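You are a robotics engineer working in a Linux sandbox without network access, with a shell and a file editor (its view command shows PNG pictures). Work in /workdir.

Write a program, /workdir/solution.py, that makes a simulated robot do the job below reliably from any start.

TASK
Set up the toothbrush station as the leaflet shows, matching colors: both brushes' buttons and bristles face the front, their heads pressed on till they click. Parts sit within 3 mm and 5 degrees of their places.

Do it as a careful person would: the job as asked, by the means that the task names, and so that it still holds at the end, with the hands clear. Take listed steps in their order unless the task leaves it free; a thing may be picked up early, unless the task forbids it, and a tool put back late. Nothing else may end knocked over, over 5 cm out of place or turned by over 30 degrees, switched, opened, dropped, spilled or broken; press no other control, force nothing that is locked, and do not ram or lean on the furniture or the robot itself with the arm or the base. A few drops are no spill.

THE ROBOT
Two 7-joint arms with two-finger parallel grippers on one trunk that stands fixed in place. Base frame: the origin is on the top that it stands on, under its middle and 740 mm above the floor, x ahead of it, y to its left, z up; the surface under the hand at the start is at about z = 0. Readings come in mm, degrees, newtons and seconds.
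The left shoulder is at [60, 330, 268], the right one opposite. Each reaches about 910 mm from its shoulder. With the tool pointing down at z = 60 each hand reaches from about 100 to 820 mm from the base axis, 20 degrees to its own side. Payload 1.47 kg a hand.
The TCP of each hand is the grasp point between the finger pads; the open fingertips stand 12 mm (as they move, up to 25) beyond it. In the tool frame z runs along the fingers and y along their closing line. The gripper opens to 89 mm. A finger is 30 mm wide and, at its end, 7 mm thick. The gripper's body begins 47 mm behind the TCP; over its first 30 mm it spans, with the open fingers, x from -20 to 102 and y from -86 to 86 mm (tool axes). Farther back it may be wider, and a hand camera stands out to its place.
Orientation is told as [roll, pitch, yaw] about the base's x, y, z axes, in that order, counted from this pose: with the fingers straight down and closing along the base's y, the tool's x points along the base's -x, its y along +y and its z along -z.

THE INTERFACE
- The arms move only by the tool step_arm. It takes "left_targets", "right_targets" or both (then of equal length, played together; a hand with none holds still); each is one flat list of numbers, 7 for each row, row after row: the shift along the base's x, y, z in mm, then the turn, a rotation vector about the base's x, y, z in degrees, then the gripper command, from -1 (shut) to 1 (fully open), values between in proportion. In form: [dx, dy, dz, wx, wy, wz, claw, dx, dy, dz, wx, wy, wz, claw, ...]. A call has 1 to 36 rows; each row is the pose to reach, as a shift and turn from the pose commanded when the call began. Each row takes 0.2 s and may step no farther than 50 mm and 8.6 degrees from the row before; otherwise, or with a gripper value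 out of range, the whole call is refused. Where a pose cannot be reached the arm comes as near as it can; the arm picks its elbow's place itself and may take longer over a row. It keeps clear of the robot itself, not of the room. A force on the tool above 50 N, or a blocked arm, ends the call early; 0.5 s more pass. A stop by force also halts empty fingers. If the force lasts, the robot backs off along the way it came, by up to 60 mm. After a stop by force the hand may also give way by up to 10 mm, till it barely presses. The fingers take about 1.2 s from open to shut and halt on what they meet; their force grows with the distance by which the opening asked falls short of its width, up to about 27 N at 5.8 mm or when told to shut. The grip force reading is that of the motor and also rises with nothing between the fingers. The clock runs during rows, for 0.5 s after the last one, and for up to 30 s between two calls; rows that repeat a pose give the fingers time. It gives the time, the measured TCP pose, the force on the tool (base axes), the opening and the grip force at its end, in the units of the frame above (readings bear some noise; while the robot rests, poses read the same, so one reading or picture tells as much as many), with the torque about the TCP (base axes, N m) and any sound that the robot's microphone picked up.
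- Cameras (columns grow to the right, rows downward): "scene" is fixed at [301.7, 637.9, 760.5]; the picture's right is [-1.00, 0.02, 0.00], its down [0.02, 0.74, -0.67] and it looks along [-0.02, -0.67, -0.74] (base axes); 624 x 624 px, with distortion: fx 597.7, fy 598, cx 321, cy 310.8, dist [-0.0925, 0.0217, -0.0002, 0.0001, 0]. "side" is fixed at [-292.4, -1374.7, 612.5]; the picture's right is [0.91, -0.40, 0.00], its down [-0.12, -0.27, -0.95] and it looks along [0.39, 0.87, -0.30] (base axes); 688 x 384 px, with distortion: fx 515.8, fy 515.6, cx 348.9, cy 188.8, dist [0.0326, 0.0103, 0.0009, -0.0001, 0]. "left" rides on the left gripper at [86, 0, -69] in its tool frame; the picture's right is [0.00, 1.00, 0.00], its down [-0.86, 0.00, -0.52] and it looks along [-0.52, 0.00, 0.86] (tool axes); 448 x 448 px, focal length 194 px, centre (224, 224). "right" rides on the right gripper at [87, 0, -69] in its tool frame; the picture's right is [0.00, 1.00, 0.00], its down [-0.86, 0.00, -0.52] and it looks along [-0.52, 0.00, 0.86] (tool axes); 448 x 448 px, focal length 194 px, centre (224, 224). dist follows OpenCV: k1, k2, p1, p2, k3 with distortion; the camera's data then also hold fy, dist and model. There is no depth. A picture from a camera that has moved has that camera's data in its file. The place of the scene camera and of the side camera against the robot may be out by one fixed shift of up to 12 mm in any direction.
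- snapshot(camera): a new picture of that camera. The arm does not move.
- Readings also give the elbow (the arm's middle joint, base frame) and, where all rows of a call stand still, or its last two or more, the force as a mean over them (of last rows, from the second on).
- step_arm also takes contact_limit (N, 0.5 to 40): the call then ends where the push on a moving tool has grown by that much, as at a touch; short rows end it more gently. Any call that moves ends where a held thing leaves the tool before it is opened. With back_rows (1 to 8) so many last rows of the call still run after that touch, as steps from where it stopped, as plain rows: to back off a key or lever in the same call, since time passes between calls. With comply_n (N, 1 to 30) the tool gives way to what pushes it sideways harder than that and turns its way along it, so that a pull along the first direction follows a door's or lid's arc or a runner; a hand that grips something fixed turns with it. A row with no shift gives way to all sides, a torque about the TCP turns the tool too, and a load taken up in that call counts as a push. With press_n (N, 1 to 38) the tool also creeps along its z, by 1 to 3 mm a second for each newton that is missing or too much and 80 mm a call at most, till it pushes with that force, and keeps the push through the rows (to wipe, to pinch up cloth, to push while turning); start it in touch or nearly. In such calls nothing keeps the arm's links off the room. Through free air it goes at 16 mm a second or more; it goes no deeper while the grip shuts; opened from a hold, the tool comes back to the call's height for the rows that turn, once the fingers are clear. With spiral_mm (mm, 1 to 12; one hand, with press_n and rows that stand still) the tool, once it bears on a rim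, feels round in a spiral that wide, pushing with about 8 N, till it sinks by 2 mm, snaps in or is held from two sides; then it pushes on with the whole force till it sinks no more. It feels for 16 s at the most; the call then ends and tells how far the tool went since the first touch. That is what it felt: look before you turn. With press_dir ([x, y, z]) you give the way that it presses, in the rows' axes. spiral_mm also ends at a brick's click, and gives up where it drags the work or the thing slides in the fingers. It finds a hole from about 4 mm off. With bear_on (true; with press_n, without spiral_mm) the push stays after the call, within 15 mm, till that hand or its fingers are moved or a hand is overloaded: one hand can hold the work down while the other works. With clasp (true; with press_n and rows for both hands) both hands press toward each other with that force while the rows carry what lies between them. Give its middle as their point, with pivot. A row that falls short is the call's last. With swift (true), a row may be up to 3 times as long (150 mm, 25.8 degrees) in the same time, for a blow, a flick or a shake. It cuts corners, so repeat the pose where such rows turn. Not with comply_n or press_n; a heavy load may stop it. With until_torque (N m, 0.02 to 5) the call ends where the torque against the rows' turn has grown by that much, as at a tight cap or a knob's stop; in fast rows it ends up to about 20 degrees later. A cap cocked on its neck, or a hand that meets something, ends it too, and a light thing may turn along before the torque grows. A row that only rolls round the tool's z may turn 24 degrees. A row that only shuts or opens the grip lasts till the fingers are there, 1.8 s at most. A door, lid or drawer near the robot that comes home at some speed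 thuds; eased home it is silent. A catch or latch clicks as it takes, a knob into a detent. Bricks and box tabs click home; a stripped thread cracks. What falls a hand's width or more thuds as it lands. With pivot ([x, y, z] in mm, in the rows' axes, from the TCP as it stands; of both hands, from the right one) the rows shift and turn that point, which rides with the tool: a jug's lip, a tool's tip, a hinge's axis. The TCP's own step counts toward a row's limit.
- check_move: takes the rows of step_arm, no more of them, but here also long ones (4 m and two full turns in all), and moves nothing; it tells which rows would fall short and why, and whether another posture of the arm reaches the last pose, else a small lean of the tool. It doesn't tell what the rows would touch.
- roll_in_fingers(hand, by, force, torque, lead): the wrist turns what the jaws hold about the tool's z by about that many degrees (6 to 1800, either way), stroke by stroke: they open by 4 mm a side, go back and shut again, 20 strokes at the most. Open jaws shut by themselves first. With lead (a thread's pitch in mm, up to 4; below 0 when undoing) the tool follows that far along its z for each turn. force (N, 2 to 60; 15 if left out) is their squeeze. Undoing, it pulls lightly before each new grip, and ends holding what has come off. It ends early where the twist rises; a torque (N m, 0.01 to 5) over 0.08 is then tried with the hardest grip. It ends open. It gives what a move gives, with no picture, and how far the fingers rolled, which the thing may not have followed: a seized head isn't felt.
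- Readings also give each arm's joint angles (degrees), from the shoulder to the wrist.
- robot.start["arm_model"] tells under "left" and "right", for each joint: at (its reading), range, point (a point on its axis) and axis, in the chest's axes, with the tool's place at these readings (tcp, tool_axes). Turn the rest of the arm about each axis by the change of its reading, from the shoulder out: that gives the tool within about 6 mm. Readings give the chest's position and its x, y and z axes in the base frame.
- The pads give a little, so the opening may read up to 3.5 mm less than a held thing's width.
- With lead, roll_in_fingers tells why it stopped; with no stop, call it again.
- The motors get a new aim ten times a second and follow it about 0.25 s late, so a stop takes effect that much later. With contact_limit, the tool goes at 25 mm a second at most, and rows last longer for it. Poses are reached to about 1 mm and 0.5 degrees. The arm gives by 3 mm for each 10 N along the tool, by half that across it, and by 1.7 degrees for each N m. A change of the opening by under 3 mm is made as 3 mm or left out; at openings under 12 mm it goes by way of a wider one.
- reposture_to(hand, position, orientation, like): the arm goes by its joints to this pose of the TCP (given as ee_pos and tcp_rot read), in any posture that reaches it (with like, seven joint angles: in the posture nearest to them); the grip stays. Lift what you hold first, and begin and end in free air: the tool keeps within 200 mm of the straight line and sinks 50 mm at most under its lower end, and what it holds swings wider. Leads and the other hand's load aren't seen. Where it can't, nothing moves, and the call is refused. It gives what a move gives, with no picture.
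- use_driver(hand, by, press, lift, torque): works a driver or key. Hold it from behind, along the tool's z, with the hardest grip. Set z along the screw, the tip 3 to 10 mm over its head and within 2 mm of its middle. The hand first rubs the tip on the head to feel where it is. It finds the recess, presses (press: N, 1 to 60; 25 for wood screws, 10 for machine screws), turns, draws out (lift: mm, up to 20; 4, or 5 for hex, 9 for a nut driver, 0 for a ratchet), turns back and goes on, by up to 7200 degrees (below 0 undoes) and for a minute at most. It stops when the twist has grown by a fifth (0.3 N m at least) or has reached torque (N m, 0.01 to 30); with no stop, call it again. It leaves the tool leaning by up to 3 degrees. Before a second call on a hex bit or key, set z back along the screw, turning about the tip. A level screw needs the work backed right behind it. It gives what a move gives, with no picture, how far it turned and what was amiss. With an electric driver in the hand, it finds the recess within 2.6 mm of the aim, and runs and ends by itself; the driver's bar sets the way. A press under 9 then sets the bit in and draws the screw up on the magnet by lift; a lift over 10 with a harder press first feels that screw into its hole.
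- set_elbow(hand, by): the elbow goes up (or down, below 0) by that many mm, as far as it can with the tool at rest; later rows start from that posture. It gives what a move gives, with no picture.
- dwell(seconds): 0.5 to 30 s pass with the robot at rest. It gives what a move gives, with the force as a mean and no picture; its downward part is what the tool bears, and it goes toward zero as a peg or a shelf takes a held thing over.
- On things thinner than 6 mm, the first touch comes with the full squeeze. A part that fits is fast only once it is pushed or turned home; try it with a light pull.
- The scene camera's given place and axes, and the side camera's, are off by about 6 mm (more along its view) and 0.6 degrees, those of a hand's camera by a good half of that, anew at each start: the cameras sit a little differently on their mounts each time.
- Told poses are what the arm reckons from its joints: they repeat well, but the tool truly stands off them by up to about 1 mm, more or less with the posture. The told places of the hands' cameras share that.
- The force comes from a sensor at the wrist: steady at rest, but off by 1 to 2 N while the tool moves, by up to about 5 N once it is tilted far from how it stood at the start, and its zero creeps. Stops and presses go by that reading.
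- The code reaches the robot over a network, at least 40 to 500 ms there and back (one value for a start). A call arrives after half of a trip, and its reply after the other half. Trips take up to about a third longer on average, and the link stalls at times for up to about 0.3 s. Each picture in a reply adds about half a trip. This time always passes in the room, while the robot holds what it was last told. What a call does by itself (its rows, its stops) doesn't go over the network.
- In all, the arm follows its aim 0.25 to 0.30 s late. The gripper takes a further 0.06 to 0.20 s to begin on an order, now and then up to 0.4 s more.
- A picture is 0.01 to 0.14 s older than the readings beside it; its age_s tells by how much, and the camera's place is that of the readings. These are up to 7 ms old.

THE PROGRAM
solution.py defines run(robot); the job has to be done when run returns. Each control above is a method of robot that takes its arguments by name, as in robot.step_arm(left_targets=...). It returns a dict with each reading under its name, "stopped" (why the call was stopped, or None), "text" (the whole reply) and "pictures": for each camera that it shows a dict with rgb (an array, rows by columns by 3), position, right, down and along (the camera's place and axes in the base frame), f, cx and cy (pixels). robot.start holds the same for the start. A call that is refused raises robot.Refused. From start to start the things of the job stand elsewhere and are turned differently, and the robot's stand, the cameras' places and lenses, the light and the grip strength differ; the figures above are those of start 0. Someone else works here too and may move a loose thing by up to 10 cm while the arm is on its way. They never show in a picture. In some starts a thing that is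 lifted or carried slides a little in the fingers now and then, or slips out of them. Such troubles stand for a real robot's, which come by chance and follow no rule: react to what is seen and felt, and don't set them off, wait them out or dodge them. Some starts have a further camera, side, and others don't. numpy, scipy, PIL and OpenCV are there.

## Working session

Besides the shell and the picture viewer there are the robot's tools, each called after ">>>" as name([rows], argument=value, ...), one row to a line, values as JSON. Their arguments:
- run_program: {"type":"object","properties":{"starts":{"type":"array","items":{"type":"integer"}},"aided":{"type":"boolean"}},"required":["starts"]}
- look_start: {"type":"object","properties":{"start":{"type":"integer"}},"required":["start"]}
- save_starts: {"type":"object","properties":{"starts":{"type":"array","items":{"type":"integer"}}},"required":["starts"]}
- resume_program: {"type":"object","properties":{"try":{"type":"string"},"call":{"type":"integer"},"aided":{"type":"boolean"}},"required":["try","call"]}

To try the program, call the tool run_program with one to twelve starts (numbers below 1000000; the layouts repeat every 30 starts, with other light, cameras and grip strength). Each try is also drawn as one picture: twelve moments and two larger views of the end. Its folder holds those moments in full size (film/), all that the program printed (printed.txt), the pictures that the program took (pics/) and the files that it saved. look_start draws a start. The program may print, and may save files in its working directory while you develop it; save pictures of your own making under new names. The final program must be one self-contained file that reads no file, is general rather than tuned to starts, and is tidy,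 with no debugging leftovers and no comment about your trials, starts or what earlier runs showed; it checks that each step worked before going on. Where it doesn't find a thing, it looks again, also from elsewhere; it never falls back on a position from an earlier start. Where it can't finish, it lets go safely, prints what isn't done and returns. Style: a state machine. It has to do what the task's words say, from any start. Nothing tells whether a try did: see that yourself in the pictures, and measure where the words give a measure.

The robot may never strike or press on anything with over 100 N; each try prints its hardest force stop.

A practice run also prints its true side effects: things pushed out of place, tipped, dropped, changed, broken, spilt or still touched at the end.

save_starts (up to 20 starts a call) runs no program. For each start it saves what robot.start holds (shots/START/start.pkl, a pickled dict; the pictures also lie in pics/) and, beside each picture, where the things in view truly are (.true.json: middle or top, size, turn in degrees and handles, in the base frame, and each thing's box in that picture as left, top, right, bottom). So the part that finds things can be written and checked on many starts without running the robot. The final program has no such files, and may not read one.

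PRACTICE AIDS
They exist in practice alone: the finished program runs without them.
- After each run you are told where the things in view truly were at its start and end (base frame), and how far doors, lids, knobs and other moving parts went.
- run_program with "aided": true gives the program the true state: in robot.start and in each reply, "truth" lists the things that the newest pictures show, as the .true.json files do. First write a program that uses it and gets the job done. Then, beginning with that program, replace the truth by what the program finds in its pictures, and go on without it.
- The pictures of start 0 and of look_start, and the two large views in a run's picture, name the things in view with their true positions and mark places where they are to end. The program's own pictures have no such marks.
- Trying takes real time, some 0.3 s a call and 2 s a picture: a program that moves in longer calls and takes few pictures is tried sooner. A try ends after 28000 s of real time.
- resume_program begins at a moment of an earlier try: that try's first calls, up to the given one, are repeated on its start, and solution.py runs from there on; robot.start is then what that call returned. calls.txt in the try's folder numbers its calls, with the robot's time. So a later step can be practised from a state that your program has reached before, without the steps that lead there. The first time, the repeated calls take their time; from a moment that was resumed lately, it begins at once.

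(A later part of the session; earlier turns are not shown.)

```bash
cd /workdir; cat src/c_sight.py
```

```text
# ---------------------------------------------------------------------- pictures

# Each material's log brightness, log red/green and log blue/green, counted from the board's.
# The first ten are told apart by their tint; the rest count as white.
COLOURS = {
    "white": (0.1, 0.135, 0.08), "board": (0, 0, 0), "glass": (-0.25, 0.0, 0.06), "lid": (-0.1, 0.05, 0.125),
    "red": (-0.85, 1.05, -0.06), "orange": (-0.5, 0.62, -0.55), "blue": (-0.85, -0.29, 0.6), "pink": (-0.55, 0.69, 0.31),
    "green": (-0.55, -0.36, -0.44), "yellow": (-0.25, 0.28, -0.78),
    "table": (0.25, 0.17, -0.02), "grey": (-0.6, 0.14, 0.14), "black": (-1.8, 0.13, 0.13),
    "steel": (-0.5, 0.15, 0.09), "tube": (-0.2, 0.1, 0.02), "lit": (0.95, 0.135, 0.08), "hidden": (0, 0, 0),
}
SPREADS = (0.05, 0.027, 0.027, 0.03, 0.09, 0.09, 0.1, 0.08, 0.07, 0.08)
MATERIALS = list(COLOURS)
PALETTE = np.array([COLOURS[m] for m in MATERIALS])
TINTS = len(SPREADS)
TINT_OF = np.array([m if m < TINTS else 0 for m in range(len(MATERIALS))])
WHITE, BOARD, GLASS, LID, TUBE, TABLE, HIDDEN = map(MATERIALS.index, "white board glass lid tube table hidden".split())


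def colour_features(rgb):
    log = np.log(np.maximum(rgb, 0) + 10.0)
    return np.stack([log.mean(-1), log[..., 0] - log[..., 1], log[..., 2] - log[..., 1]], -1)


def board_colour(rgb, guess):
    """The tint of the board: the common one nearest to the guess or, with no guess, the greenest common one."""
    features = colour_features(rgb[::3, ::3]).reshape(-1, 3)
    tints = features[(features[:, 0] > 4) & (abs(features[:, 1] - features[:, 2]) < 0.6), 1:]
    tint = guess if guess is not None else np.median(tints[np.argsort(tints.sum(1))[:len(tints) // 8]], 0)
    for _ in range(4):
        near = tints[np.linalg.norm(tints - tint, axis=1) < 0.05]
        if len(near) < 1500:
            break
        tint = near.mean(0)
    return tint


def tint_shares(rgb, balance):
    """For each tint, how likely each pixel shows it. Strong colours may be paler or deeper than listed."""
    from_white = colour_features(rgb)[..., 1:] - (balance + PALETTE[0, 1:]).astype(np.float32)
    red, blue = np.moveaxis(from_white, -1, 0) * np.clip((252 - rgb.min(-1)) / 25, 0, 1)
    likes = []
    for (a, b), spread in zip((PALETTE[:TINTS, 1:] - PALETTE[0, 1:]).tolist(), SPREADS):
        strength = a * a + b * b
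        share = np.clip((red * a + blue * b) / strength, 0.45, 1.4) if strength > 0.1 else 1
        miss = ((red - share * a) ** 2 + (blue - share * b) ** 2) / spread ** 2
        likes.append(np.square(np.square(np.square(1 / (1 + miss / 12)))) * (0.2 if strength > 0.1 else 1))
    shares = np.array(likes) / (sum(likes) + 1e-4)
    shares[[GLASS, LID]] = shares[GLASS] + shares[LID] + 0.35 * shares[WHITE]
    shares[GLASS] += 0.25 * shares[BOARD]
    return shares


class Camera:
    """What is learnt about a hand's camera: how it truly sits on its mount, and its colour cast."""

    def __init__(self):
        self.mount, self.balance = np.zeros(6), None


class View:
    """A picture from a hand's camera, taken with the tool at a known pose."""

    def __init__(self, camera, picture, tool, hands):
        self.camera, self.tool, self.hands = camera, tool, hands
        self.rgb = picture["rgb"].astype(np.float32)
        self.size = np.array(self.rgb.shape[1::-1])
        self.focal, self.centre = float(picture["f"]), np.array([picture["cx"], picture["cy"]]) - 0.5
        self.told = pose(picture["position"])
        self.told[:3, :3] = Rotation.from_matrix(
            np.array([picture["right"], picture["down"], picture["along"]]).T).as_matrix()
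        self.sway = np.zeros(4)
        self.balance = camera.balance = board_colour(self.rgb, camera.balance)

    @property
    def pose(self):
        return self.told @ pose(self.camera.mount[:3] + self.sway[:3], self.camera.mount[3:])

    @cached_property
    def tints(self):
        return tint_shares(cv2.GaussianBlur(self.rgb, (0, 0), 0.7), self.balance)

    def frame_of(self, thing):
        """The frame in which a thing's pose is kept."""
        return self.tool if thing.holder else SAME

    def pixels(self, local):
        return self.centre + self.focal * local[..., :2] / np.maximum(local[..., 2:], 1)

    def colours(self, pixels):
        flat = pixels.reshape(len(pixels), -1, 2).astype(np.float32)
        found = cv2.remap(self.rgb, flat[..., 0], flat[..., 1], cv2.INTER_CUBIC, borderMode=cv2.BORDER_REPLICATE)
        return found.reshape(*pixels.shape[:-1], 3)

    def cast(self, pixels, things):
        """What should show at these pixels: its distance, its material and its solid's id."""
        rays = unit(np.hstack([(pixels - self.centre) / self.focal, np.ones((len(pixels), 1))]))
        depth, material, solid_id = np.full(len(rays), np.inf), np.full(len(rays), TABLE), np.zeros(len(rays), int)
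        eye = self.pose
        for solids, place in self.hands + [(t.solids, self.frame_of(t) @ t.pose) for t in things]:
            local = inverse(place) @ eye
            turned = rays @ local[:3, :3].T
            for solid in solids:
                found = solid.hit(local[:3, 3], turned)
                nearer = found < depth
                depth[nearer], material[nearer], solid_id[nearer] = (
                    found[nearer], MATERIALS.index(solid.material), id(solid))
        return depth, material, solid_id


# ---------------------------------------------------------------------- fitting outlines to edges

# The visible edge samples of a thing in a view: the points, how a shift of each moves it across its edge
# (camera axes), its miss in pixels, its length, its clearness, the step in brightness and the outward side.
Edges = namedtuple("Edges", "points slopes miss length clear step outward")


def expected_edges(view, thing, things):
    """The samples of a thing's outline that should show, with the change of colour across each."""
    place = inverse(view.pose) @ view.frame_of(thing) @ thing.pose
    eye = inverse(place)[:3, 3]
    chosen = [(s, s.outline(eye)) for s in thing.solids]
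    points = apply(place, np.vstack([s.points[shows] for s, shows in chosen]))
    spans = np.vstack([s.spans[shows] for s, shows in chosen]) @ place[:3, :3].T
    owner = np.concatenate([np.full(shows.sum(), id(s)) for s, shows in chosen])
    at, along = view.pixels(points), view.pixels(points + spans / 2) - view.pixels(points - spans / 2)
    keep = (at > 5).all(1) & (at < view.size - 6).all(1) & (points[:, 2] > 20) & (np.hypot(*along.T) > 0.2)
    points, owner, at, along = points[keep], owner[keep], at[keep], along[keep]
    across = unit(along[:, ::-1] * (-1, 1))
    depth, material, solid = (column.reshape(4, -1) for column in view.cast(
        np.vstack([at + across * step for step in (-0.4, 0.4, -1.6, 1.6)]), things))
    own = solid[:2] == owner
    keep = own.any(0) & (own | (depth[:2] > np.linalg.norm(points, axis=1) - 2.5)).all(0)
    keep &= (material[:2] == material[2:]).all(0) & (material != HIDDEN).all(0)
    keep &= (material[0] != material[1]) & (own | (material[:2] != GLASS)).all(0)
    change, outward = PALETTE[material[1]] - PALETTE[material[0]], 1.0 * own[0] - own[1]
    return points[keep], at[keep], along[keep], change[keep], outward[keep]


def find_edges(view, thing, things, reach):
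    """Looks for each expected edge within reach pixels of where it should be."""
    points, at, along, change, outward = expected_edges(view, thing, things)
    if not len(points):
        return None
    length, along = np.minimum(np.hypot(*along.T), 3), unit(along)
    across, rows = along[:, ::-1] * (-1, 1), np.arange(len(at))
    steps = np.arange(-reach - 1, reach + 1.01, 0.25)
    lines = at[:, None] + steps[:, None] * across[:, None]
    profile = np.mean([view.colours(lines + side * along[:, None]) for side in (-0.8, 0, 0.8)], 0)
    features = colour_features(profile)
    rise = features[:, 8:] - features[:, :-8]
    tint = change[:, 1:] / np.maximum(np.linalg.norm(change[:, 1:], axis=1), 0.08)[:, None]
    score = (rise[..., 1:] * tint[:, None]).sum(-1) + np.where(
        abs(change[:, :1]) > 0.65, 0.5 * rise[..., 0] * np.sign(change[:, :1]), 0.2 * abs(rise[..., 0]))
    best = (score * np.exp(-0.5 * (steps[4:-4] / reach) ** 2)).argmax(1)
    level = (profile * unit(profile[rows, best + 8] - profile[rows, best])[:, None]).sum(-1)
    steep, miss = np.maximum(level[:, 4:] - level[:, :-4], 0) ** 2 + 1e-9, steps[4:-4][best]
    for _ in range(4):
        weight = steep * np.exp(-0.5 * (steps[2:-2] - miss[:, None]) ** 2)
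        miss = (weight * steps[2:-2]).sum(1) / weight.sum(1)
    slopes = np.column_stack([across, -(across * points[:, :2]).sum(1) / points[:, 2]]) * view.focal / points[:, 2:]
    clear = np.clip((score[rows, best] - 0.02) / 0.06, 0, 1)
    return Edges(points, slopes, miss, length, clear, np.tanh(2 * rise[rows, best, 0]), outward)


# How far a pose may be off, as shifts along and turns about the axes of the frame that it is kept in.
LEVEL = (10, 10, 0.5, 0.2, 0.2, 20)
ANYHOW = (10, 10, 4, 10, 10, 20)
MOUNT = (4, 4, 6, 0.4, 0.4, 0.4)
# A view may be off by a shift in mm; bright patches and whole things may look larger by some pixels.
SWAY = (0.5, 0.5, 0.5, 0.3)
SWELL = 0.25

Match = namedtuple("Match", "share length")


def edge_rates(view, thing, edges, part, unknowns):
    """How each edge sample moves with the unknowns of a fit."""
    eye = inverse(view.frame_of(thing)) @ view.pose
    slopes, arms = edges.slopes @ eye[:3, :3].T, apply(eye, edges.points) - apply(thing.pose, thing.pivot)
    rates = np.zeros((len(slopes), unknowns))
    rates[:, part[thing]] = np.column_stack([slopes, np.radians(np.cross(arms, slopes)), edges.outward])
    rates[:, part[view]] = np.column_stack([-edges.slopes, edges.step])
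    if view.camera in part:
        rates[:, part[view.camera]] = -np.hstack([edges.slopes, np.radians(np.cross(edges.points, edges.slopes))])
    return rates


def firmness_of(thing, sigmas):
    """How firmly a fit keeps to a pose. A faced thing may spin about its own axis as about the frame's z."""
    axis = np.r_[0, 0, 0, thing.pose[:3, 2], 0]
    firmness = np.linalg.inv(np.diag(np.square(sigmas)) + np.outer(axis, axis) * sigmas[5] ** 2)
    return firmness if thing.faced else firmness + 100 * np.outer(axis, axis)


def fit(doubts, views, things, cameras=(), reaches=(5, 3, 1.5)):
    """Shifts the things in doubts, and the mounts of these cameras, till the outlines lie on the edges.

    Gives for each thing the share of its outline that was found, and that outline's length in pixels.
    """
    before = {thing: thing.pose for thing in doubts}
    sigmas = {thing: (*doubt, SWELL) for thing, doubt in doubts.items()}
    sigmas |= {camera: MOUNT for camera in cameras} | {view: SWAY for view in views}
    ends = np.cumsum([len(sigma) for sigma in sigmas.values()])
    part = {key: slice(end - len(sigma), end) for (key, sigma), end in zip(sigmas.items(), ends)}
    firmness = 1 / np.concatenate(list(sigmas.values())) ** 2
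    for reach in reaches:
        seen = [(view, thing, find_edges(view, thing, things, reach)) for view in views for thing in doubts]
        seen = [(thing, edges, edge_rates(view, thing, edges, part, ends[-1]), edges.miss - view.sway[3] * edges.step)
                for view, thing, edges in seen if edges]
        drift = [np.r_[apply(t.pose, t.pivot) - apply(before[t], t.pivot), turn_between(before[t], t.pose), 0] for t in doubts]
        tether, change = np.diag(firmness), np.zeros(ends[-1])
        for thing in doubts:
            tether[part[thing], part[thing]] = firmness_of(thing, sigmas[thing])
        homeward = -tether @ np.concatenate(drift + [c.mount for c in cameras] + [v.sway for v in views])
        for width in reach * np.array([0.8, 0.5, 0.35, 0.35]):
            stiffness, pull = tether.copy(), homeward.copy()
            for _, edges, rates, miss in seen:
                weight = edges.length * edges.clear / (1 + ((miss - rates @ change) / width) ** 2) ** 2
                stiffness += rates.T @ (rates * weight[:, None])
                pull += rates.T @ (weight * miss)
            change = np.linalg.solve(stiffness, pull)
        for thing in doubts:
            place, step = apply(thing.pose, thing.pivot), change[part[thing]]
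            thing.pose = pose(place + step[:3], step[3:6]) @ pose(-place) @ thing.pose
        for camera in cameras:
            camera.mount = camera.mount + change[part[camera]]
        for view in views:
            view.sway = view.sway + change[part[view]]
    tally = {thing: np.zeros(2) for thing in doubts}
    for thing, edges, rates, miss in seen:
        tally[thing] += (edges.length * edges.clear) @ (abs(miss - rates @ change) < 0.9), edges.length.sum()
    return {thing: Match(found / (length + 10), length) for thing, (found, length) in tally.items()}


# ---------------------------------------------------------------------- searching by colour

class Evidence:
    """Says how well poses of a thing agree with the colours in some views, beside the things known already."""
    STRIDE = 3

    def __init__(self, views, known):
        self.views, self.layers = views, []
        for view in views:
            columns, rows = (np.arange(1, n + 2, self.STRIDE) for n in view.size)
            grid = np.stack(np.meshgrid(columns, rows), -1)
            depth, material, _ = (a.reshape(grid.shape[:2]) for a in view.cast(grid.reshape(-1, 2), known))
            self.layers.append((depth.astype(np.float32), np.where(material == HIDDEN, -1, TINT_OF[material])))

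    def at(self, index, local, tint, cap=0.1):
        """From -1 to 1 for points in a view's camera frame: whether their pixels have this tint.

        It is no more than cap where what lies behind may have that tint too.
        """
        view, (depth, backdrop) = self.views[index], self.layers[index]
        x, y, z = local
        scale = np.float32(view.focal) / np.maximum(z, 1)
        u, v = (x * scale + np.float32(view.centre[0] + 0.5)), (y * scale + np.float32(view.centre[1] + 0.5))
        shows = (z > 20) & (u > 0) & (v > 0) & (u < view.size[0]) & (v < view.size[1])
        u, v = (u * shows).astype(np.int32), (v * shows).astype(np.int32)
        cell = v // self.STRIDE * depth.shape[1] + u // self.STRIDE
        shows &= (depth.take(cell) + 12) ** 2 > x * x + y * y + z * z
        value, behind = 2 * view.tints.take((tint * view.size[1] + v) * view.size[0] + u) - 1, backdrop.take(cell)
        shows &= (behind != GLASS) & (behind != LID) | (tint <= LID)
        return np.where((behind == tint) | (behind < 0), np.minimum(value, cap), value) * shows, shows

    def of_points(self, points, tint):
        return sum(self.at(index, apply(inverse(view.pose), points).T, tint)[0] for index, view in enumerate(self.views))

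    def of_poses(self, thing, poses, only=None, of_mark=False):
        """For each pose, the summed evidence of the thing's probes and how many of them show."""
        points, normals, tints = thing.probes(only)
        total = count = 0
        for index, view in enumerate(self.views):
            places = (inverse(view.pose) @ view.frame_of(thing) @ poses).astype(np.float32)
            turns, shifts = places[:, :3, :3], places[:, :3, 3]
            local = (turns.transpose(1, 0, 2).reshape(-1, 3) @ points.T).reshape(3, len(poses), -1) + shifts.T[..., None]
            toward = -np.einsum("nij,ni->nj", turns, shifts) @ normals.T - (points * normals).sum(1)
            facing = np.maximum(toward / np.linalg.norm(local, axis=0) - 0.3, 0) / len(points) if of_mark else toward > 0
            value, shows = self.at(index, local, tints, 1 if of_mark else 0.1)
            total, count = total + (value * facing).sum(1), count + (shows * facing).sum(1)
        return total, count

    def agreement(self, thing):
        total, count = self.of_poses(thing, thing.pose[None])
        return float(total[0] / (count[0] + 15))

    def denies(self, thing):
        """Whether the colours plainly speak against a thing's pose, both all over it and on its key solid."""
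        tallies = [self.of_poses(thing, thing.pose[None], only) for only in (None, thing.key)]
        return all(count[0] > 20 and total[0] < -0.6 * count[0] for total, count in tallies)

    def climb(self, thing, spread, rounds=5):
        """Moves a thing to the best pose nearby; it may shift, and turn about its pivot, by about spread."""
        random, mean, spread = np.random.default_rng(0), np.zeros(6), np.array(spread, float)
        about = apply(thing.pose, thing.pivot)
        for _ in range(rounds):
            tries = mean + spread * random.standard_normal((240, 6))
            tries[0] = mean
            poses = np.tile(SAME, (len(tries), 1, 1))
            poses[:, :3, :3] = Rotation.from_rotvec(tries[:, 3:], degrees=True).as_matrix()
            poses[:, :3, 3] = tries[:, :3] + about - poses[:, :3, :3] @ about
            best = tries[np.argsort(-self.of_poses(thing, poses @ thing.pose)[0])[:24]]
            mean, spread = best.mean(0), 0.8 * best.std(0) + 0.2 * spread
        thing.pose = pose(mean[:3] + about, mean[3:]) @ pose(-about) @ thing.pose

    def face(self, thing, gain=0):
        """Spins a thing about its own axis to where its mark shows best, if that is better by this gain."""
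        poses = thing.pose @ np.array([spin(Z, angle) for angle in range(0, 360, 6)])
        scores = self.of_poses(thing, poses, thing.mark, of_mark=True)[0]
        scores = (2 * scores + np.roll(scores, 1) + np.roll(scores, -1)) / 4
        if scores.max() > scores[0] + gain:
            thing.pose = poses[scores.argmax()]

    def right_end(self, thing):
        """Turns a lying timer end over end if its sand shows at the other end."""
        poses = thing.pose, thing.reversed
        warmth = 0
        for view in self.views:
            pixels = view.pixels(apply(inverse(view.pose), [apply(place, thing.sand) for place in poses]))
            if (view.cast(pixels, [thing])[1] == TUBE).all() and ((pixels > 0) & (pixels < view.size)).all():
                warmth += np.diff(colour_features(view.colours(pixels)) @ (0, 1, -1))[0]
        thing.pose = poses[int(warmth > 0)]

    def improved(self, thing, guess):
        """The best pose near a guess."""
        thing.pose, grain = guess, thing.grain
        self.climb(thing, (grain, grain, 0, 0, 0, 8 * thing.faced) if lean(guess) < 1 else (grain, grain, 4, 10, 10, 10))
        if thing.mark:
            self.face(thing)
        return thing.pose

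    def line_guesses(self, thing, area, floor, count):
        """The level poses at which a thing's lit faces best match the lines that the views show at their height."""
        points, spans = np.vstack([s.points for s in thing.lit]), np.vstack([s.spans for s in thing.lit])
        axes = [np.arange(low - 50, high + 50, 2.0) for low, high in zip(*area)]
        plane = np.stack(np.meshgrid(*axes, [floor + points[:, 2].mean()]), -1)[:, :, 0]
        lines = 0
        for view in self.views:
            local = apply(inverse(view.pose), plane)
            pixels = view.pixels(local)
            light = colour_features(view.colours(pixels))[..., 0]
            rise = cv2.Sobel(light, -1, 1, 0) + 1j * cv2.Sobel(light, -1, 0, 1)
            shows = (local[..., 2] > 20) & (pixels > 2).all(-1) & (pixels < view.size - 3).all(-1)
            lines = lines - shows * rise ** 2 / (abs(rise) ** 2 + 0.3)
        lines = [cv2.GaussianBlur(part.astype(np.float32), (0, 0), 1.5) for part in (lines.real, lines.imag)]
        scores = []
        for yaw in range(0, 360, 5):
            cells = np.round(apply(spin(Z, yaw), points - thing.middle)[:, :2] / 2).astype(int) + 40
            stencil = np.zeros((81, 81), np.complex64)
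            np.add.at(stencil, tuple(cells.T[::-1]), (apply(spin(Z, yaw), unit(spans)) @ (1, 1j, 0)) ** 2)
            scores.append(cv2.filter2D(lines[0], -1, stencil.real) + cv2.filter2D(lines[1], -1, stencil.imag))
        scores, found = np.array(scores), []
        for _ in range(count):
            turn, row, column = np.unravel_index(scores.argmax(), scores.shape)
            found.append(pose((*plane[row, column, :2], floor), Z * 5 * turn) @ pose(-thing.middle * (1, 1, 0)))
            scores[np.arange(turn - 6, turn + 7) % 72, max(row - 8, 0):row + 9, max(column - 8, 0):column + 9] = -np.inf
        return found

    def colour_guesses(self, thing, area, floor, tilt, count):
        """The likeliest distinct poses of a thing that rests within an area, each with its score."""
        turns = resting_turns(thing, tilt)
        height = floor + np.median(turns[:, 2, :3] @ thing.key.middle + turns[:, 2, 3])
        grid = np.stack(np.meshgrid(*(np.arange(low, high, thing.grain) for low, high in zip(*area)), [height]), -1)
        likely = self.of_points(grid.reshape(-1, 3), TINT_OF[MATERIALS.index(thing.key.material)])
        likely, blur = likely.reshape(grid.shape[:2]), thing.key.radius / thing.grain / 3
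        likely = cv2.GaussianBlur(likely, (0, 0), blur) - 0.7 * cv2.GaussianBlur(likely, (0, 0), 4 * blur)
        peaks = np.flatnonzero(likely == cv2.dilate(likely, np.ones((5, 5))))
        peaks = peaks[np.argsort(-likely.ravel()[peaks])[:10 if len(turns) < 50 else 4]]
        around = np.array([(i, j, 0) for i in (-1, 0, 1) for j in (-1, 0, 1)]) * thing.grain
        places = (grid.reshape(-1, 3)[peaks, None] + around).reshape(-1, 3) * (1, 1, 0) + floor * Z
        poses = np.repeat(turns[None], len(places), 0)
        poses[..., :3, 3] += places[:, None]
        poses = poses.reshape(-1, 4, 4)
        scores, found = self.of_poses(thing, poses)[0], []
        marks = poses[:, :3, :3] @ thing.corners[::len(thing.corners) // 7].T + poses[:, :3, 3:]
        for _ in range(count):
            best = scores.argmax()
            found.append((scores[best], poses[best]))
            scores = np.where(np.linalg.norm(marks - marks[best], axis=1).mean(1) < 4 * thing.grain, -np.inf, scores)
        return found


def resting_turns(thing, tilt):
    """Ways for a thing to rest on z = 0 at this tilt, with its key solid over the origin."""
    if tilt in (0, 180):
        turns = [spin(Z, yaw) @ spin(Y, tilt) for yaw in range(0, 360, 15 if thing.faced else 360)]
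    else:
        turns = [spin(Z, way) @ spin(Y, tilt) @ spin(Z, yaw)
                 for way in range(0, 360, 15) for yaw in range(0, 360, 90 if thing.faced else 360)]
    for turn in turns:
        turn[:3, 3] = *-apply(turn, thing.key.middle)[:2], -apply(turn, thing.corners)[:, 2].min()
    return np.array(turns)
```

```bash
cd /workdir; cat src/d_scene.py src/e_arms.py
```

```text
# ---------------------------------------------------------------------- where things are

# How far a held part may be off in the tool frame: as it was gripped, and after sliding between the pads.
GRIPPED = (1, 0.3, 0.7, 0.7, 2.5, 3)
SLID = (4, 0.3, 6, 0.7, 8, 5)
# How far the base, and a part that stands in its seat, may be from where they were seen last.
STEADY = (0.7, 0.7, 0.4, 0.05, 0.05, 0.2)
SEATED = (2, 2, 0.5, 1, 1, 4)

# How far a part is from its seat: short of it along the way in, beside that way, leaning and spun.
Offset = namedtuple("Offset", "short beside lean spun")


def square(centre, half):
    return centre[:2] - half, centre[:2] + half


class Scene:
    """The board, the base and the parts, each with its pose once it has been found."""

    def __init__(self):
        self.board, self.base = make_board(), make_base()
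        self.parts = make_parts(self.base)
        self.last_seen, self.alarms, self.walls, self.pegs = {}, [], [], []

    def known(self, *but):
        return [t for t in (self.board, self.base, *self.parts) if t.pose is not None and t not in but]

    def missing(self):
        """The things to be looked for, the largest first."""
        return sorted((t for t in (self.base, *self.parts) if t.pose is None), key=lambda t: (bool(t.seat), -t.key.radius))

    def unknown_height(self):
        """How high the things reach whose places are not known."""
        adrift = [part.pose[2, 3] + part.high[2] for part in self.parts if part.placed and self.base.pose is None]
        return max([0] + adrift + [STANDING + thing.high[2] for thing in self.missing()])

    def floor(self, point):
        """The height of what a thing at this place stands on."""
        if self.base.pose is not None and (abs(apply(inverse(self.base.pose), point)[:2]) < (50, 130)).all():
            return self.base.pose[2, 3] + BASE_TOP
        return BOARD_TOP * (abs(apply(inverse(self.board.pose), point)[:2]) < BOARD_HALF).all()

    def seat_pose(self, part):
        """Where a part belongs, facing the base's front."""
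        return pose(apply(part.seat.on.pose, part.seat.at)) @ pose(-self.base.pose[:3, 3]) @ self.base.pose

    def offset(self, part, place):
        local = inverse(self.seat_pose(part)) @ place
        short = -local[:3, 3] @ part.seat.way
        return Offset(short, np.linalg.norm(local[:3, 3] + short * part.seat.way), lean(local),
                      abs(lean_and_yaw(local)[1]) * part.faced)

    def is_engaged(self, part):
        """Whether a part has begun to enter its seat."""
        if part.seat.on.pose is None or self.base.pose is None:
            return False
        off = self.offset(part, part.pose)
        return -4 < off.short < part.seat.length - 2 and off.beside < 5 and off.lean < 7

    def stage_pose(self, part):
        """Where a part that slides in is first laid on the board, before its slot."""
        return self.seat_pose(part) @ pose(-part.seat.way * part.seat.hover - Z * part.seat.at[2])

    def is_staged(self, part):
        if not part.slides or self.base.pose is None:
            return False
        return distance(part.pose, self.stage_pose(part)) < 9 and angle_between(part.pose, self.stage_pose(part)) < 6

    def is_in_place(self, part, slack=0.0):
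        if not self.is_engaged(part) or part.clicks and not part.clicked:
            return False
        off = self.offset(part, part.pose)
        return max(abs(off.short), off.beside) < 3 + slack and max(off.lean, off.spun) < 3.5 + slack + 3 * part.clicks

    def is_bare(self, part):
        """Whether a part is not under the cover."""
        covers = [t for t in self.known(part) if t.key.material == "lid"]
        return all(np.linalg.norm((cover.centre - part.centre)[:2]) > 25 for cover in covers)

    def forget(self, thing):
        """Drops a thing's pose. Parts that are seated keep theirs, and follow once the base is found again."""
        self.last_seen[thing] = thing.pose
        thing.pose, thing.holder, thing.placed, thing.pivot = None, None, False, thing.middle

    def carry_along(self, before):
        """Moves the seated parts as the base has moved from this pose."""
        for part in self.parts:
            if part.placed:
                part.pose = self.base.pose @ inverse(before) @ part.pose

    def find_board(self, views):
        self.board.pose, evidence = pose((350, 0, BOARD_TOP)), Evidence(views, [])
        for spread in (90, 40):
            evidence.climb(self.board, (spread, spread, 0, 0, 0, spread / 20), 6)
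        if fit({self.board: LEVEL}, views, [self.board], reaches=(12, 8, 5, 3))[self.board].share < 0.15:
            self.board.pose = None

    def calibrate(self, views, things, reaches):
        """Fits the cameras' mounts together with these things."""
        cameras = list({view.camera: None for view in views})
        doubts = {thing: LEVEL if lean(thing.pose) < 1 else ANYHOW for thing in things}
        fit(doubts, views, self.known(), cameras, reaches)
        self.refine(self.board, views, LEVEL, (6, 3))
        self.walls = make_walls(self.board)

    def refine(self, thing, views, doubt, reaches=(5, 3, 1.5)):
        """Fits one thing and says how well it matches, leaving the views as they were."""
        sways = [view.sway for view in views]
        match = fit({thing: doubt}, views, self.known(), reaches=reaches)[thing]
        for view, sway in zip(views, sways):
            view.sway = sway
        return match

    def settle(self, thing, views, floor):
        """Fits a guess at a thing's pose and gives its match. What nearly stands is taken to stand."""
        if thing is not self.base and (len(views) > 2 or lean(thing.pose) > 1 or thing.lit):
            match = self.refine(thing, views, ANYHOW, (6, 4, 3, 2))
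            rise = np.radians(lean(thing.pose)) * np.ptp(thing.corners[:, :2], axis=0).max()
            if rise > 3.5 or abs(thing.pose[2, 3] - floor) > 5:
                return match
            thing.pose = pose((*thing.centre[:2], floor), Z * lean_and_yaw(thing.pose)[1]) @ pose(-thing.middle * (1, 1, 0))
        return self.refine(thing, views, LEVEL, (6, 3, 1.5))

    def guesses(self, thing, evidence, area):
        """Batches of guesses at a thing's pose, each with its floor: standing first, then in every way it can rest."""
        top = BOARD_TOP + BASE_TOP
        rests = [[(STANDING, 0)], [(BOARD_TOP, 90), (BOARD_TOP, 180), (0, 0), (0, 90), (top, 0), (top, 90)]]
        if thing.lit:
            yield [(STANDING, guess) for guess in evidence.line_guesses(thing, area, STANDING, 3)]
        for ways in rests if thing.seat else rests[:1]:
            found = [(score, floor, guess) for floor, tilt in ways
                     for score, guess in evidence.colour_guesses(thing, area, floor, tilt, 2)]
            if thing.seat and thing.seat.on.pose is not None and self.base.pose is not None:
                seat = self.seat_pose(thing)
                found.append((evidence.of_poses(thing, seat[None])[0][0], seat[2, 3], seat))
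            found.sort(key=lambda guess: -guess[0])
            yield [(floor, evidence.improved(thing, guess)) for _, floor, guess in found[:len(ways) // 2 + 2]]

    def locate(self, thing, views, area, wary=False):
        """Looks for a thing in an area and says whether it was found. When wary, a leaning pose has to match well."""
        evidence, best, found = Evidence(views, self.known(thing)), 0.75 if wary else 0.68, None
        for batch in self.guesses(thing, evidence, area):
            for floor, thing.pose in batch:
                match = self.settle(thing, views, floor)
                score = match.share + evidence.agreement(thing)
                share, length = (0.62, 100) if wary and lean(thing.pose) > 1 else (0.42, 40)
                inside = np.allclose(np.clip(thing.centre[:2], *area), thing.centre[:2], atol=30)
                if inside and match.share > share and match.length > length and score > best:
                    best, found = score, thing.pose
            if best > 0.9:
                break
        thing.pose = found
        if found is None:
            return False
        if thing.tapered and (lean(found) > 45 or thing in self.last_seen):
            self.best_fit(thing, views, ANYHOW if 1 < lean(found) < 179 else LEVEL, thing.reversed)
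        elif thing.sand is not None and lean(found) > 120:
            thing.pose = thing.reversed
        elif thing.sand is not None and lean(found) > 60:
            evidence.right_end(thing)
        if not thing.faced:
            tilt, way = lean(thing.pose), np.degrees(np.arctan2(thing.pose[1, 2], thing.pose[0, 2]))
            thing.pose = pose(thing.pose[:3, 3]) @ spin(Z, way * (tilt > 1)) @ spin(Y, tilt)
        if thing.seat:
            thing.placed = self.is_in_place(thing, 1.5)
        elif thing in self.last_seen:
            self.carry_along(self.last_seen[thing])
        return True

    def best_fit(self, thing, views, doubt, *others):
        """Fits a thing from its pose and from these others, searching narrowly and widely, and keeps the best."""
        tries = []
        for thing.pose, reaches in itertools.product((thing.pose, *others), ((2.5, 1.5), (7, 4, 2.5, 1.5))):
            tries.append((self.refine(thing, views, doubt, reaches), thing.pose))
        match, thing.pose = max(tries, key=lambda each: each[0].share)
        return match

    def confirm(self, thing, view, doubt):
        """Measures a thing afresh; False if the view doesn't show it where it is thought to be.

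        A mark near the axis tells little of a small spin, so such a spin is believed only in part.
        """
        before, evidence = thing.pose, Evidence([view], self.known(thing))
        if thing.mark:
            self.best_fit(thing, [view], doubt)
            evidence.face(thing, 0.06)
        others = [thing.reversed] if thing.tapered and lean(before) > 45 else []
        if self.best_fit(thing, [view], doubt, *others).share < 0.4 or evidence.agreement(thing) < -0.25:
            thing.pose = before
            return False
        if thing.mark:
            spun, noise = lean_and_yaw(inverse(before) @ thing.pose)[1], 40 / thing.mark.middle[0]
            thing.pose = thing.pose @ spin(Z, -spun * noise ** 2 / (spun ** 2 + noise ** 2))
        return True

    def distrust(self, thing, view):
        """Forgets a thing that a view doesn't show in its place, unless such a view has misled about it before."""
        if any(other is thing and distance(place, thing.pose) < 4 and distance(tool, view.tool) < 25
               for other, place, tool in self.alarms):
            return False
        self.alarms.append((thing, thing.pose, view.tool))
        self.forget(thing)
        return True

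    def has_left(self, thing, view, evidence):
        """Whether a view shows that a thing is no longer where it was. The base is checked the most closely."""
        if thing is not self.base and not evidence.denies(thing):
            return False
        before = thing.pose
        match = self.best_fit(thing, [view], LEVEL)
        shifted = distance(before, thing.pose) > 3 or angle_between(before, thing.pose) > 1.5
        thing.pose = before
        if thing is self.base:
            return match.length > 200 and match.share < 0.42 or match.length > 400 and shifted
        return match.share < 0.55

    def notice_moves(self, view):
        """Forgets each thing that a view shows to have left its place, and says whether there was one."""
        evidence = Evidence([view], self.known())
        gone = [t for t in self.known(self.board) if not t.holder and self.has_left(t, view, evidence)]
        return any([self.distrust(thing, view) for thing in gone])

    def search(self, views, area, wary):
        """Brings all up to date from views of an area: what has left, where the base is, and what was missing."""
        for view in views:
            self.notice_moves(view)
        before = self.base.pose
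        if before is not None:
            match = self.best_fit(self.base, views, LEVEL)
            if match.length < 1500 or match.share < 0.7:
                self.base.pose = before
            self.carry_along(before)
        for thing in self.missing():
            self.locate(thing, views, area, wary)

    def measure_held(self, part, hold, view):
        """Measures how a part sits in the fingers, against its seat; False if the view doesn't show it there."""
        gripped, evidence = part.pose, Evidence([view], self.known(part))
        best, start, doubt, twist = 0, gripped, None, np.r_[np.ones(5), 0.03 if hold.flat else 1]
        for spread, handicap in ((None, 0), ((4, 0, 6, 0, 6, 5), 0.1), ((10, 0, 14, 0, 30, 10), 0.2)):
            part.pose, trial = gripped, twist * (SLID if spread else GRIPPED)
            if spread:
                evidence.climb(part, twist * spread, 6)
            match = self.refine(part, [view], trial, (4, 2.5, 1.5))
            score = match.share + 0.5 * evidence.agreement(part) - handicap
            if match.share > 0.35 and score > best:
                best, start, doubt = score, part.pose if spread else gripped, trial
        part.pose = start
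        if best:
            self.fit_against_seat(part, doubt, view)
        return best > 0

    def fit_against_seat(self, part, doubt, view):
        """Fits a held part and its seat together. The base keeps its pose: what it seems to be off is the hand's."""
        before = self.base.pose
        fit({part: doubt, part.seat.on: SEATED, self.base: STEADY}, [view], self.known(), reaches=(4, 2.5, 1.5))
        back, self.base.pose = before @ inverse(self.base.pose), before
        part.pose = inverse(view.tool) @ back @ view.tool @ part.pose
        if part.clicks:
            part.seat.on.pose = back @ part.seat.on.pose


# ---------------------------------------------------------------------- the arms

WIDE_OPEN = 88.8
ROWS_A_CALL = 36


class Halted(Exception):
    """A move through free air ended before its goal."""


def rows_through(start, path, stride):
    """Poses along a path, no farther apart than one row may go."""
    rows = []
    for goal in path:
        count = int(np.ceil(max(distance(start, goal) / stride, angle_between(start, goal) / 8, 1)))
        rows += [blend(start, goal, (i + 1) / count) for i in range(count)]
        start = goal
    return rows


class Arm:
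    """One arm with its gripper and camera. It keeps track of the pose that is commanded: its aim."""

    def __init__(self, robot, readings, name, side):
        self.robot, self.readings, self.name, self.side = robot, readings, name, side
        self.shoulder = np.add(readings["chest position"], readings["arm_model"][name]["point"][1])
        self.camera = Camera()
        self.aim, self.opening = self.tool, self.gap

    @property
    def tool(self):
        roll, pitch, yaw = self.readings[self.name + "_tcp_rot"]
        return tool_pose(self.readings[self.name + "_ee_pos"], yaw, pitch, roll)

    @property
    def gap(self):
        return self.readings[self.name + "_finger_gap"]

    def posture(self, tool):
        """For a tool pose: its tip, its yaw without wrapping, how far the wrist is wound, and the arm's stretch."""
        tip, yaw = lean_and_yaw(tool @ DOWN)
        to_wrist = apply(tool, (0, 0, -246.8)) - self.shoulder
        bearing = np.degrees(np.arctan2(to_wrist[1], to_wrist[0]))
        winding = nearest_turn(self.side * (yaw - bearing), 165)
        across = to_wrist - tool[:3, 2] * (to_wrist @ tool[:3, 2])
        return tip, bearing + self.side * winding, winding, np.linalg.norm(to_wrist - 76 * unit(across))

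    def strain(self, tool):
        """How hard a tool pose is for this arm; inf if it is out of reach."""
        tip, _, winding, stretch = self.posture(tool)
        if not 145 < stretch < 635:
            return np.inf
        return (np.linalg.norm(tip) / 8 + max(0, 12 - winding, winding - 320) / 3
                + max(0, 200 - stretch, stretch - 480) / 15)

    def sweep(self, start, goal, stride, present=False):
        """Poses from start to goal, with the wrist turning the way that its range allows."""
        (tip0, yaw0, winding, _), (tip1, yaw1, _, _) = self.posture(start), self.posture(goal)
        if present:
            wound = self.readings[self.name + "_joint angles"][6] + 180
            yaw0 += self.side * (nearest_turn(winding, wound) - winding)
        count = int(max(distance(start, goal) / stride, np.linalg.norm([*tip1 - tip0, yaw1 - yaw0]) / 7.5)) + 1
        return [pose(start[:3, 3] * (1 - s) + goal[:3, 3] * s, tip0 * (1 - s) + tip1 * s)
                @ spin(Z, yaw0 * (1 - s) + yaw1 * s) @ DOWN for s in np.linspace(0, 1, count + 1)]

    def targets(self, rows):
        claw = float(np.clip(2 * self.opening / WIDE_OPEN - 1, -1, 1))
        flat = [float(v) for row in rows for v in (*(row - self.aim)[:3, 3], *turn_between(self.aim, row), claw)]
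        return {self.name + "_targets": flat}

    def reachable(self, rows):
        """How many of these poses, one after the other, the robot expects to reach."""
        try:
            short = re.search(r"fall short\D*(\d+)", self.robot.check_move(**self.targets(rows))["text"])
        except self.robot.Refused:
            return len(rows) - 1
        return int(short[1]) - 1 if short else len(rows)

    def reaches(self, goal):
        rows = self.sweep(self.aim, goal, 50, present=True)[5::5] + [goal]
        return self.reachable(rows) == len(rows)

    def play(self, rows, **options):
        reply = self.robot.step_arm(**self.targets(rows), **options)
        self.readings.update(reply)
        self.aim = rows[-1]
        return reply

    def move(self, path, stride=45):
        """Goes along a path through free air."""
        rows = rows_through(self.aim, path + path[-1:], stride)
        while rows:
            count = next((i for i, row in enumerate(rows) if i == ROWS_A_CALL or angle_between(self.aim, row) > 165), None)
            stopped = self.play(rows[:count])["stopped"]
            rows = rows[count:] if count else []
            if stopped or distance(self.aim, self.tool) > 8 or angle_between(self.aim, self.tool) > 4:
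                self.aim = self.tool
                raise Halted
        self.take_stock()

    def take_stock(self):
        """With nothing pushing on the tool, it stands where it was sent."""
        self.aim = blend(self.aim, self.tool, np.clip(distance(self.aim, self.tool) / 2, 0.3, 1))

    def push(self, path, limit, stride=4):
        """Feels its way along a short path till the push has grown by limit newtons, and gives the reply."""
        start, goal = [self.aim, *path][-2:]
        way = (goal - start)[:3, 3]
        rows = rows_through(self.aim, path, max(stride, np.linalg.norm(way) / 24))
        reply = self.play(rows[:ROWS_A_CALL], contact_limit=limit)
        if reply["stopped"]:
            on_the_way = blend(start, goal, (self.tool - start)[:3, 3] @ way / max(way @ way, 1e-6))
            self.aim = on_the_way if distance(on_the_way, self.tool) < 3 else self.tool
        elif "out of reach" in reply["text"]:
            self.aim = self.tool
        return reply

    def set_opening(self, opening):
        """Opens or shuts the fingers, after easing off any push that is left."""
        if distance(self.aim, self.tool) > 2:
            self.play([self.tool] * 2)
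        self.opening = opening
        self.play([self.aim])
        if opening:
            self.take_stock()

    def lift_elbow(self):
        height = self.readings[self.name + "_elbow"][2]
        if height < 380:
            try:
                self.readings.update(self.robot.set_elbow(hand=self.name, by=480 - height))
            except self.robot.Refused:
                pass
```

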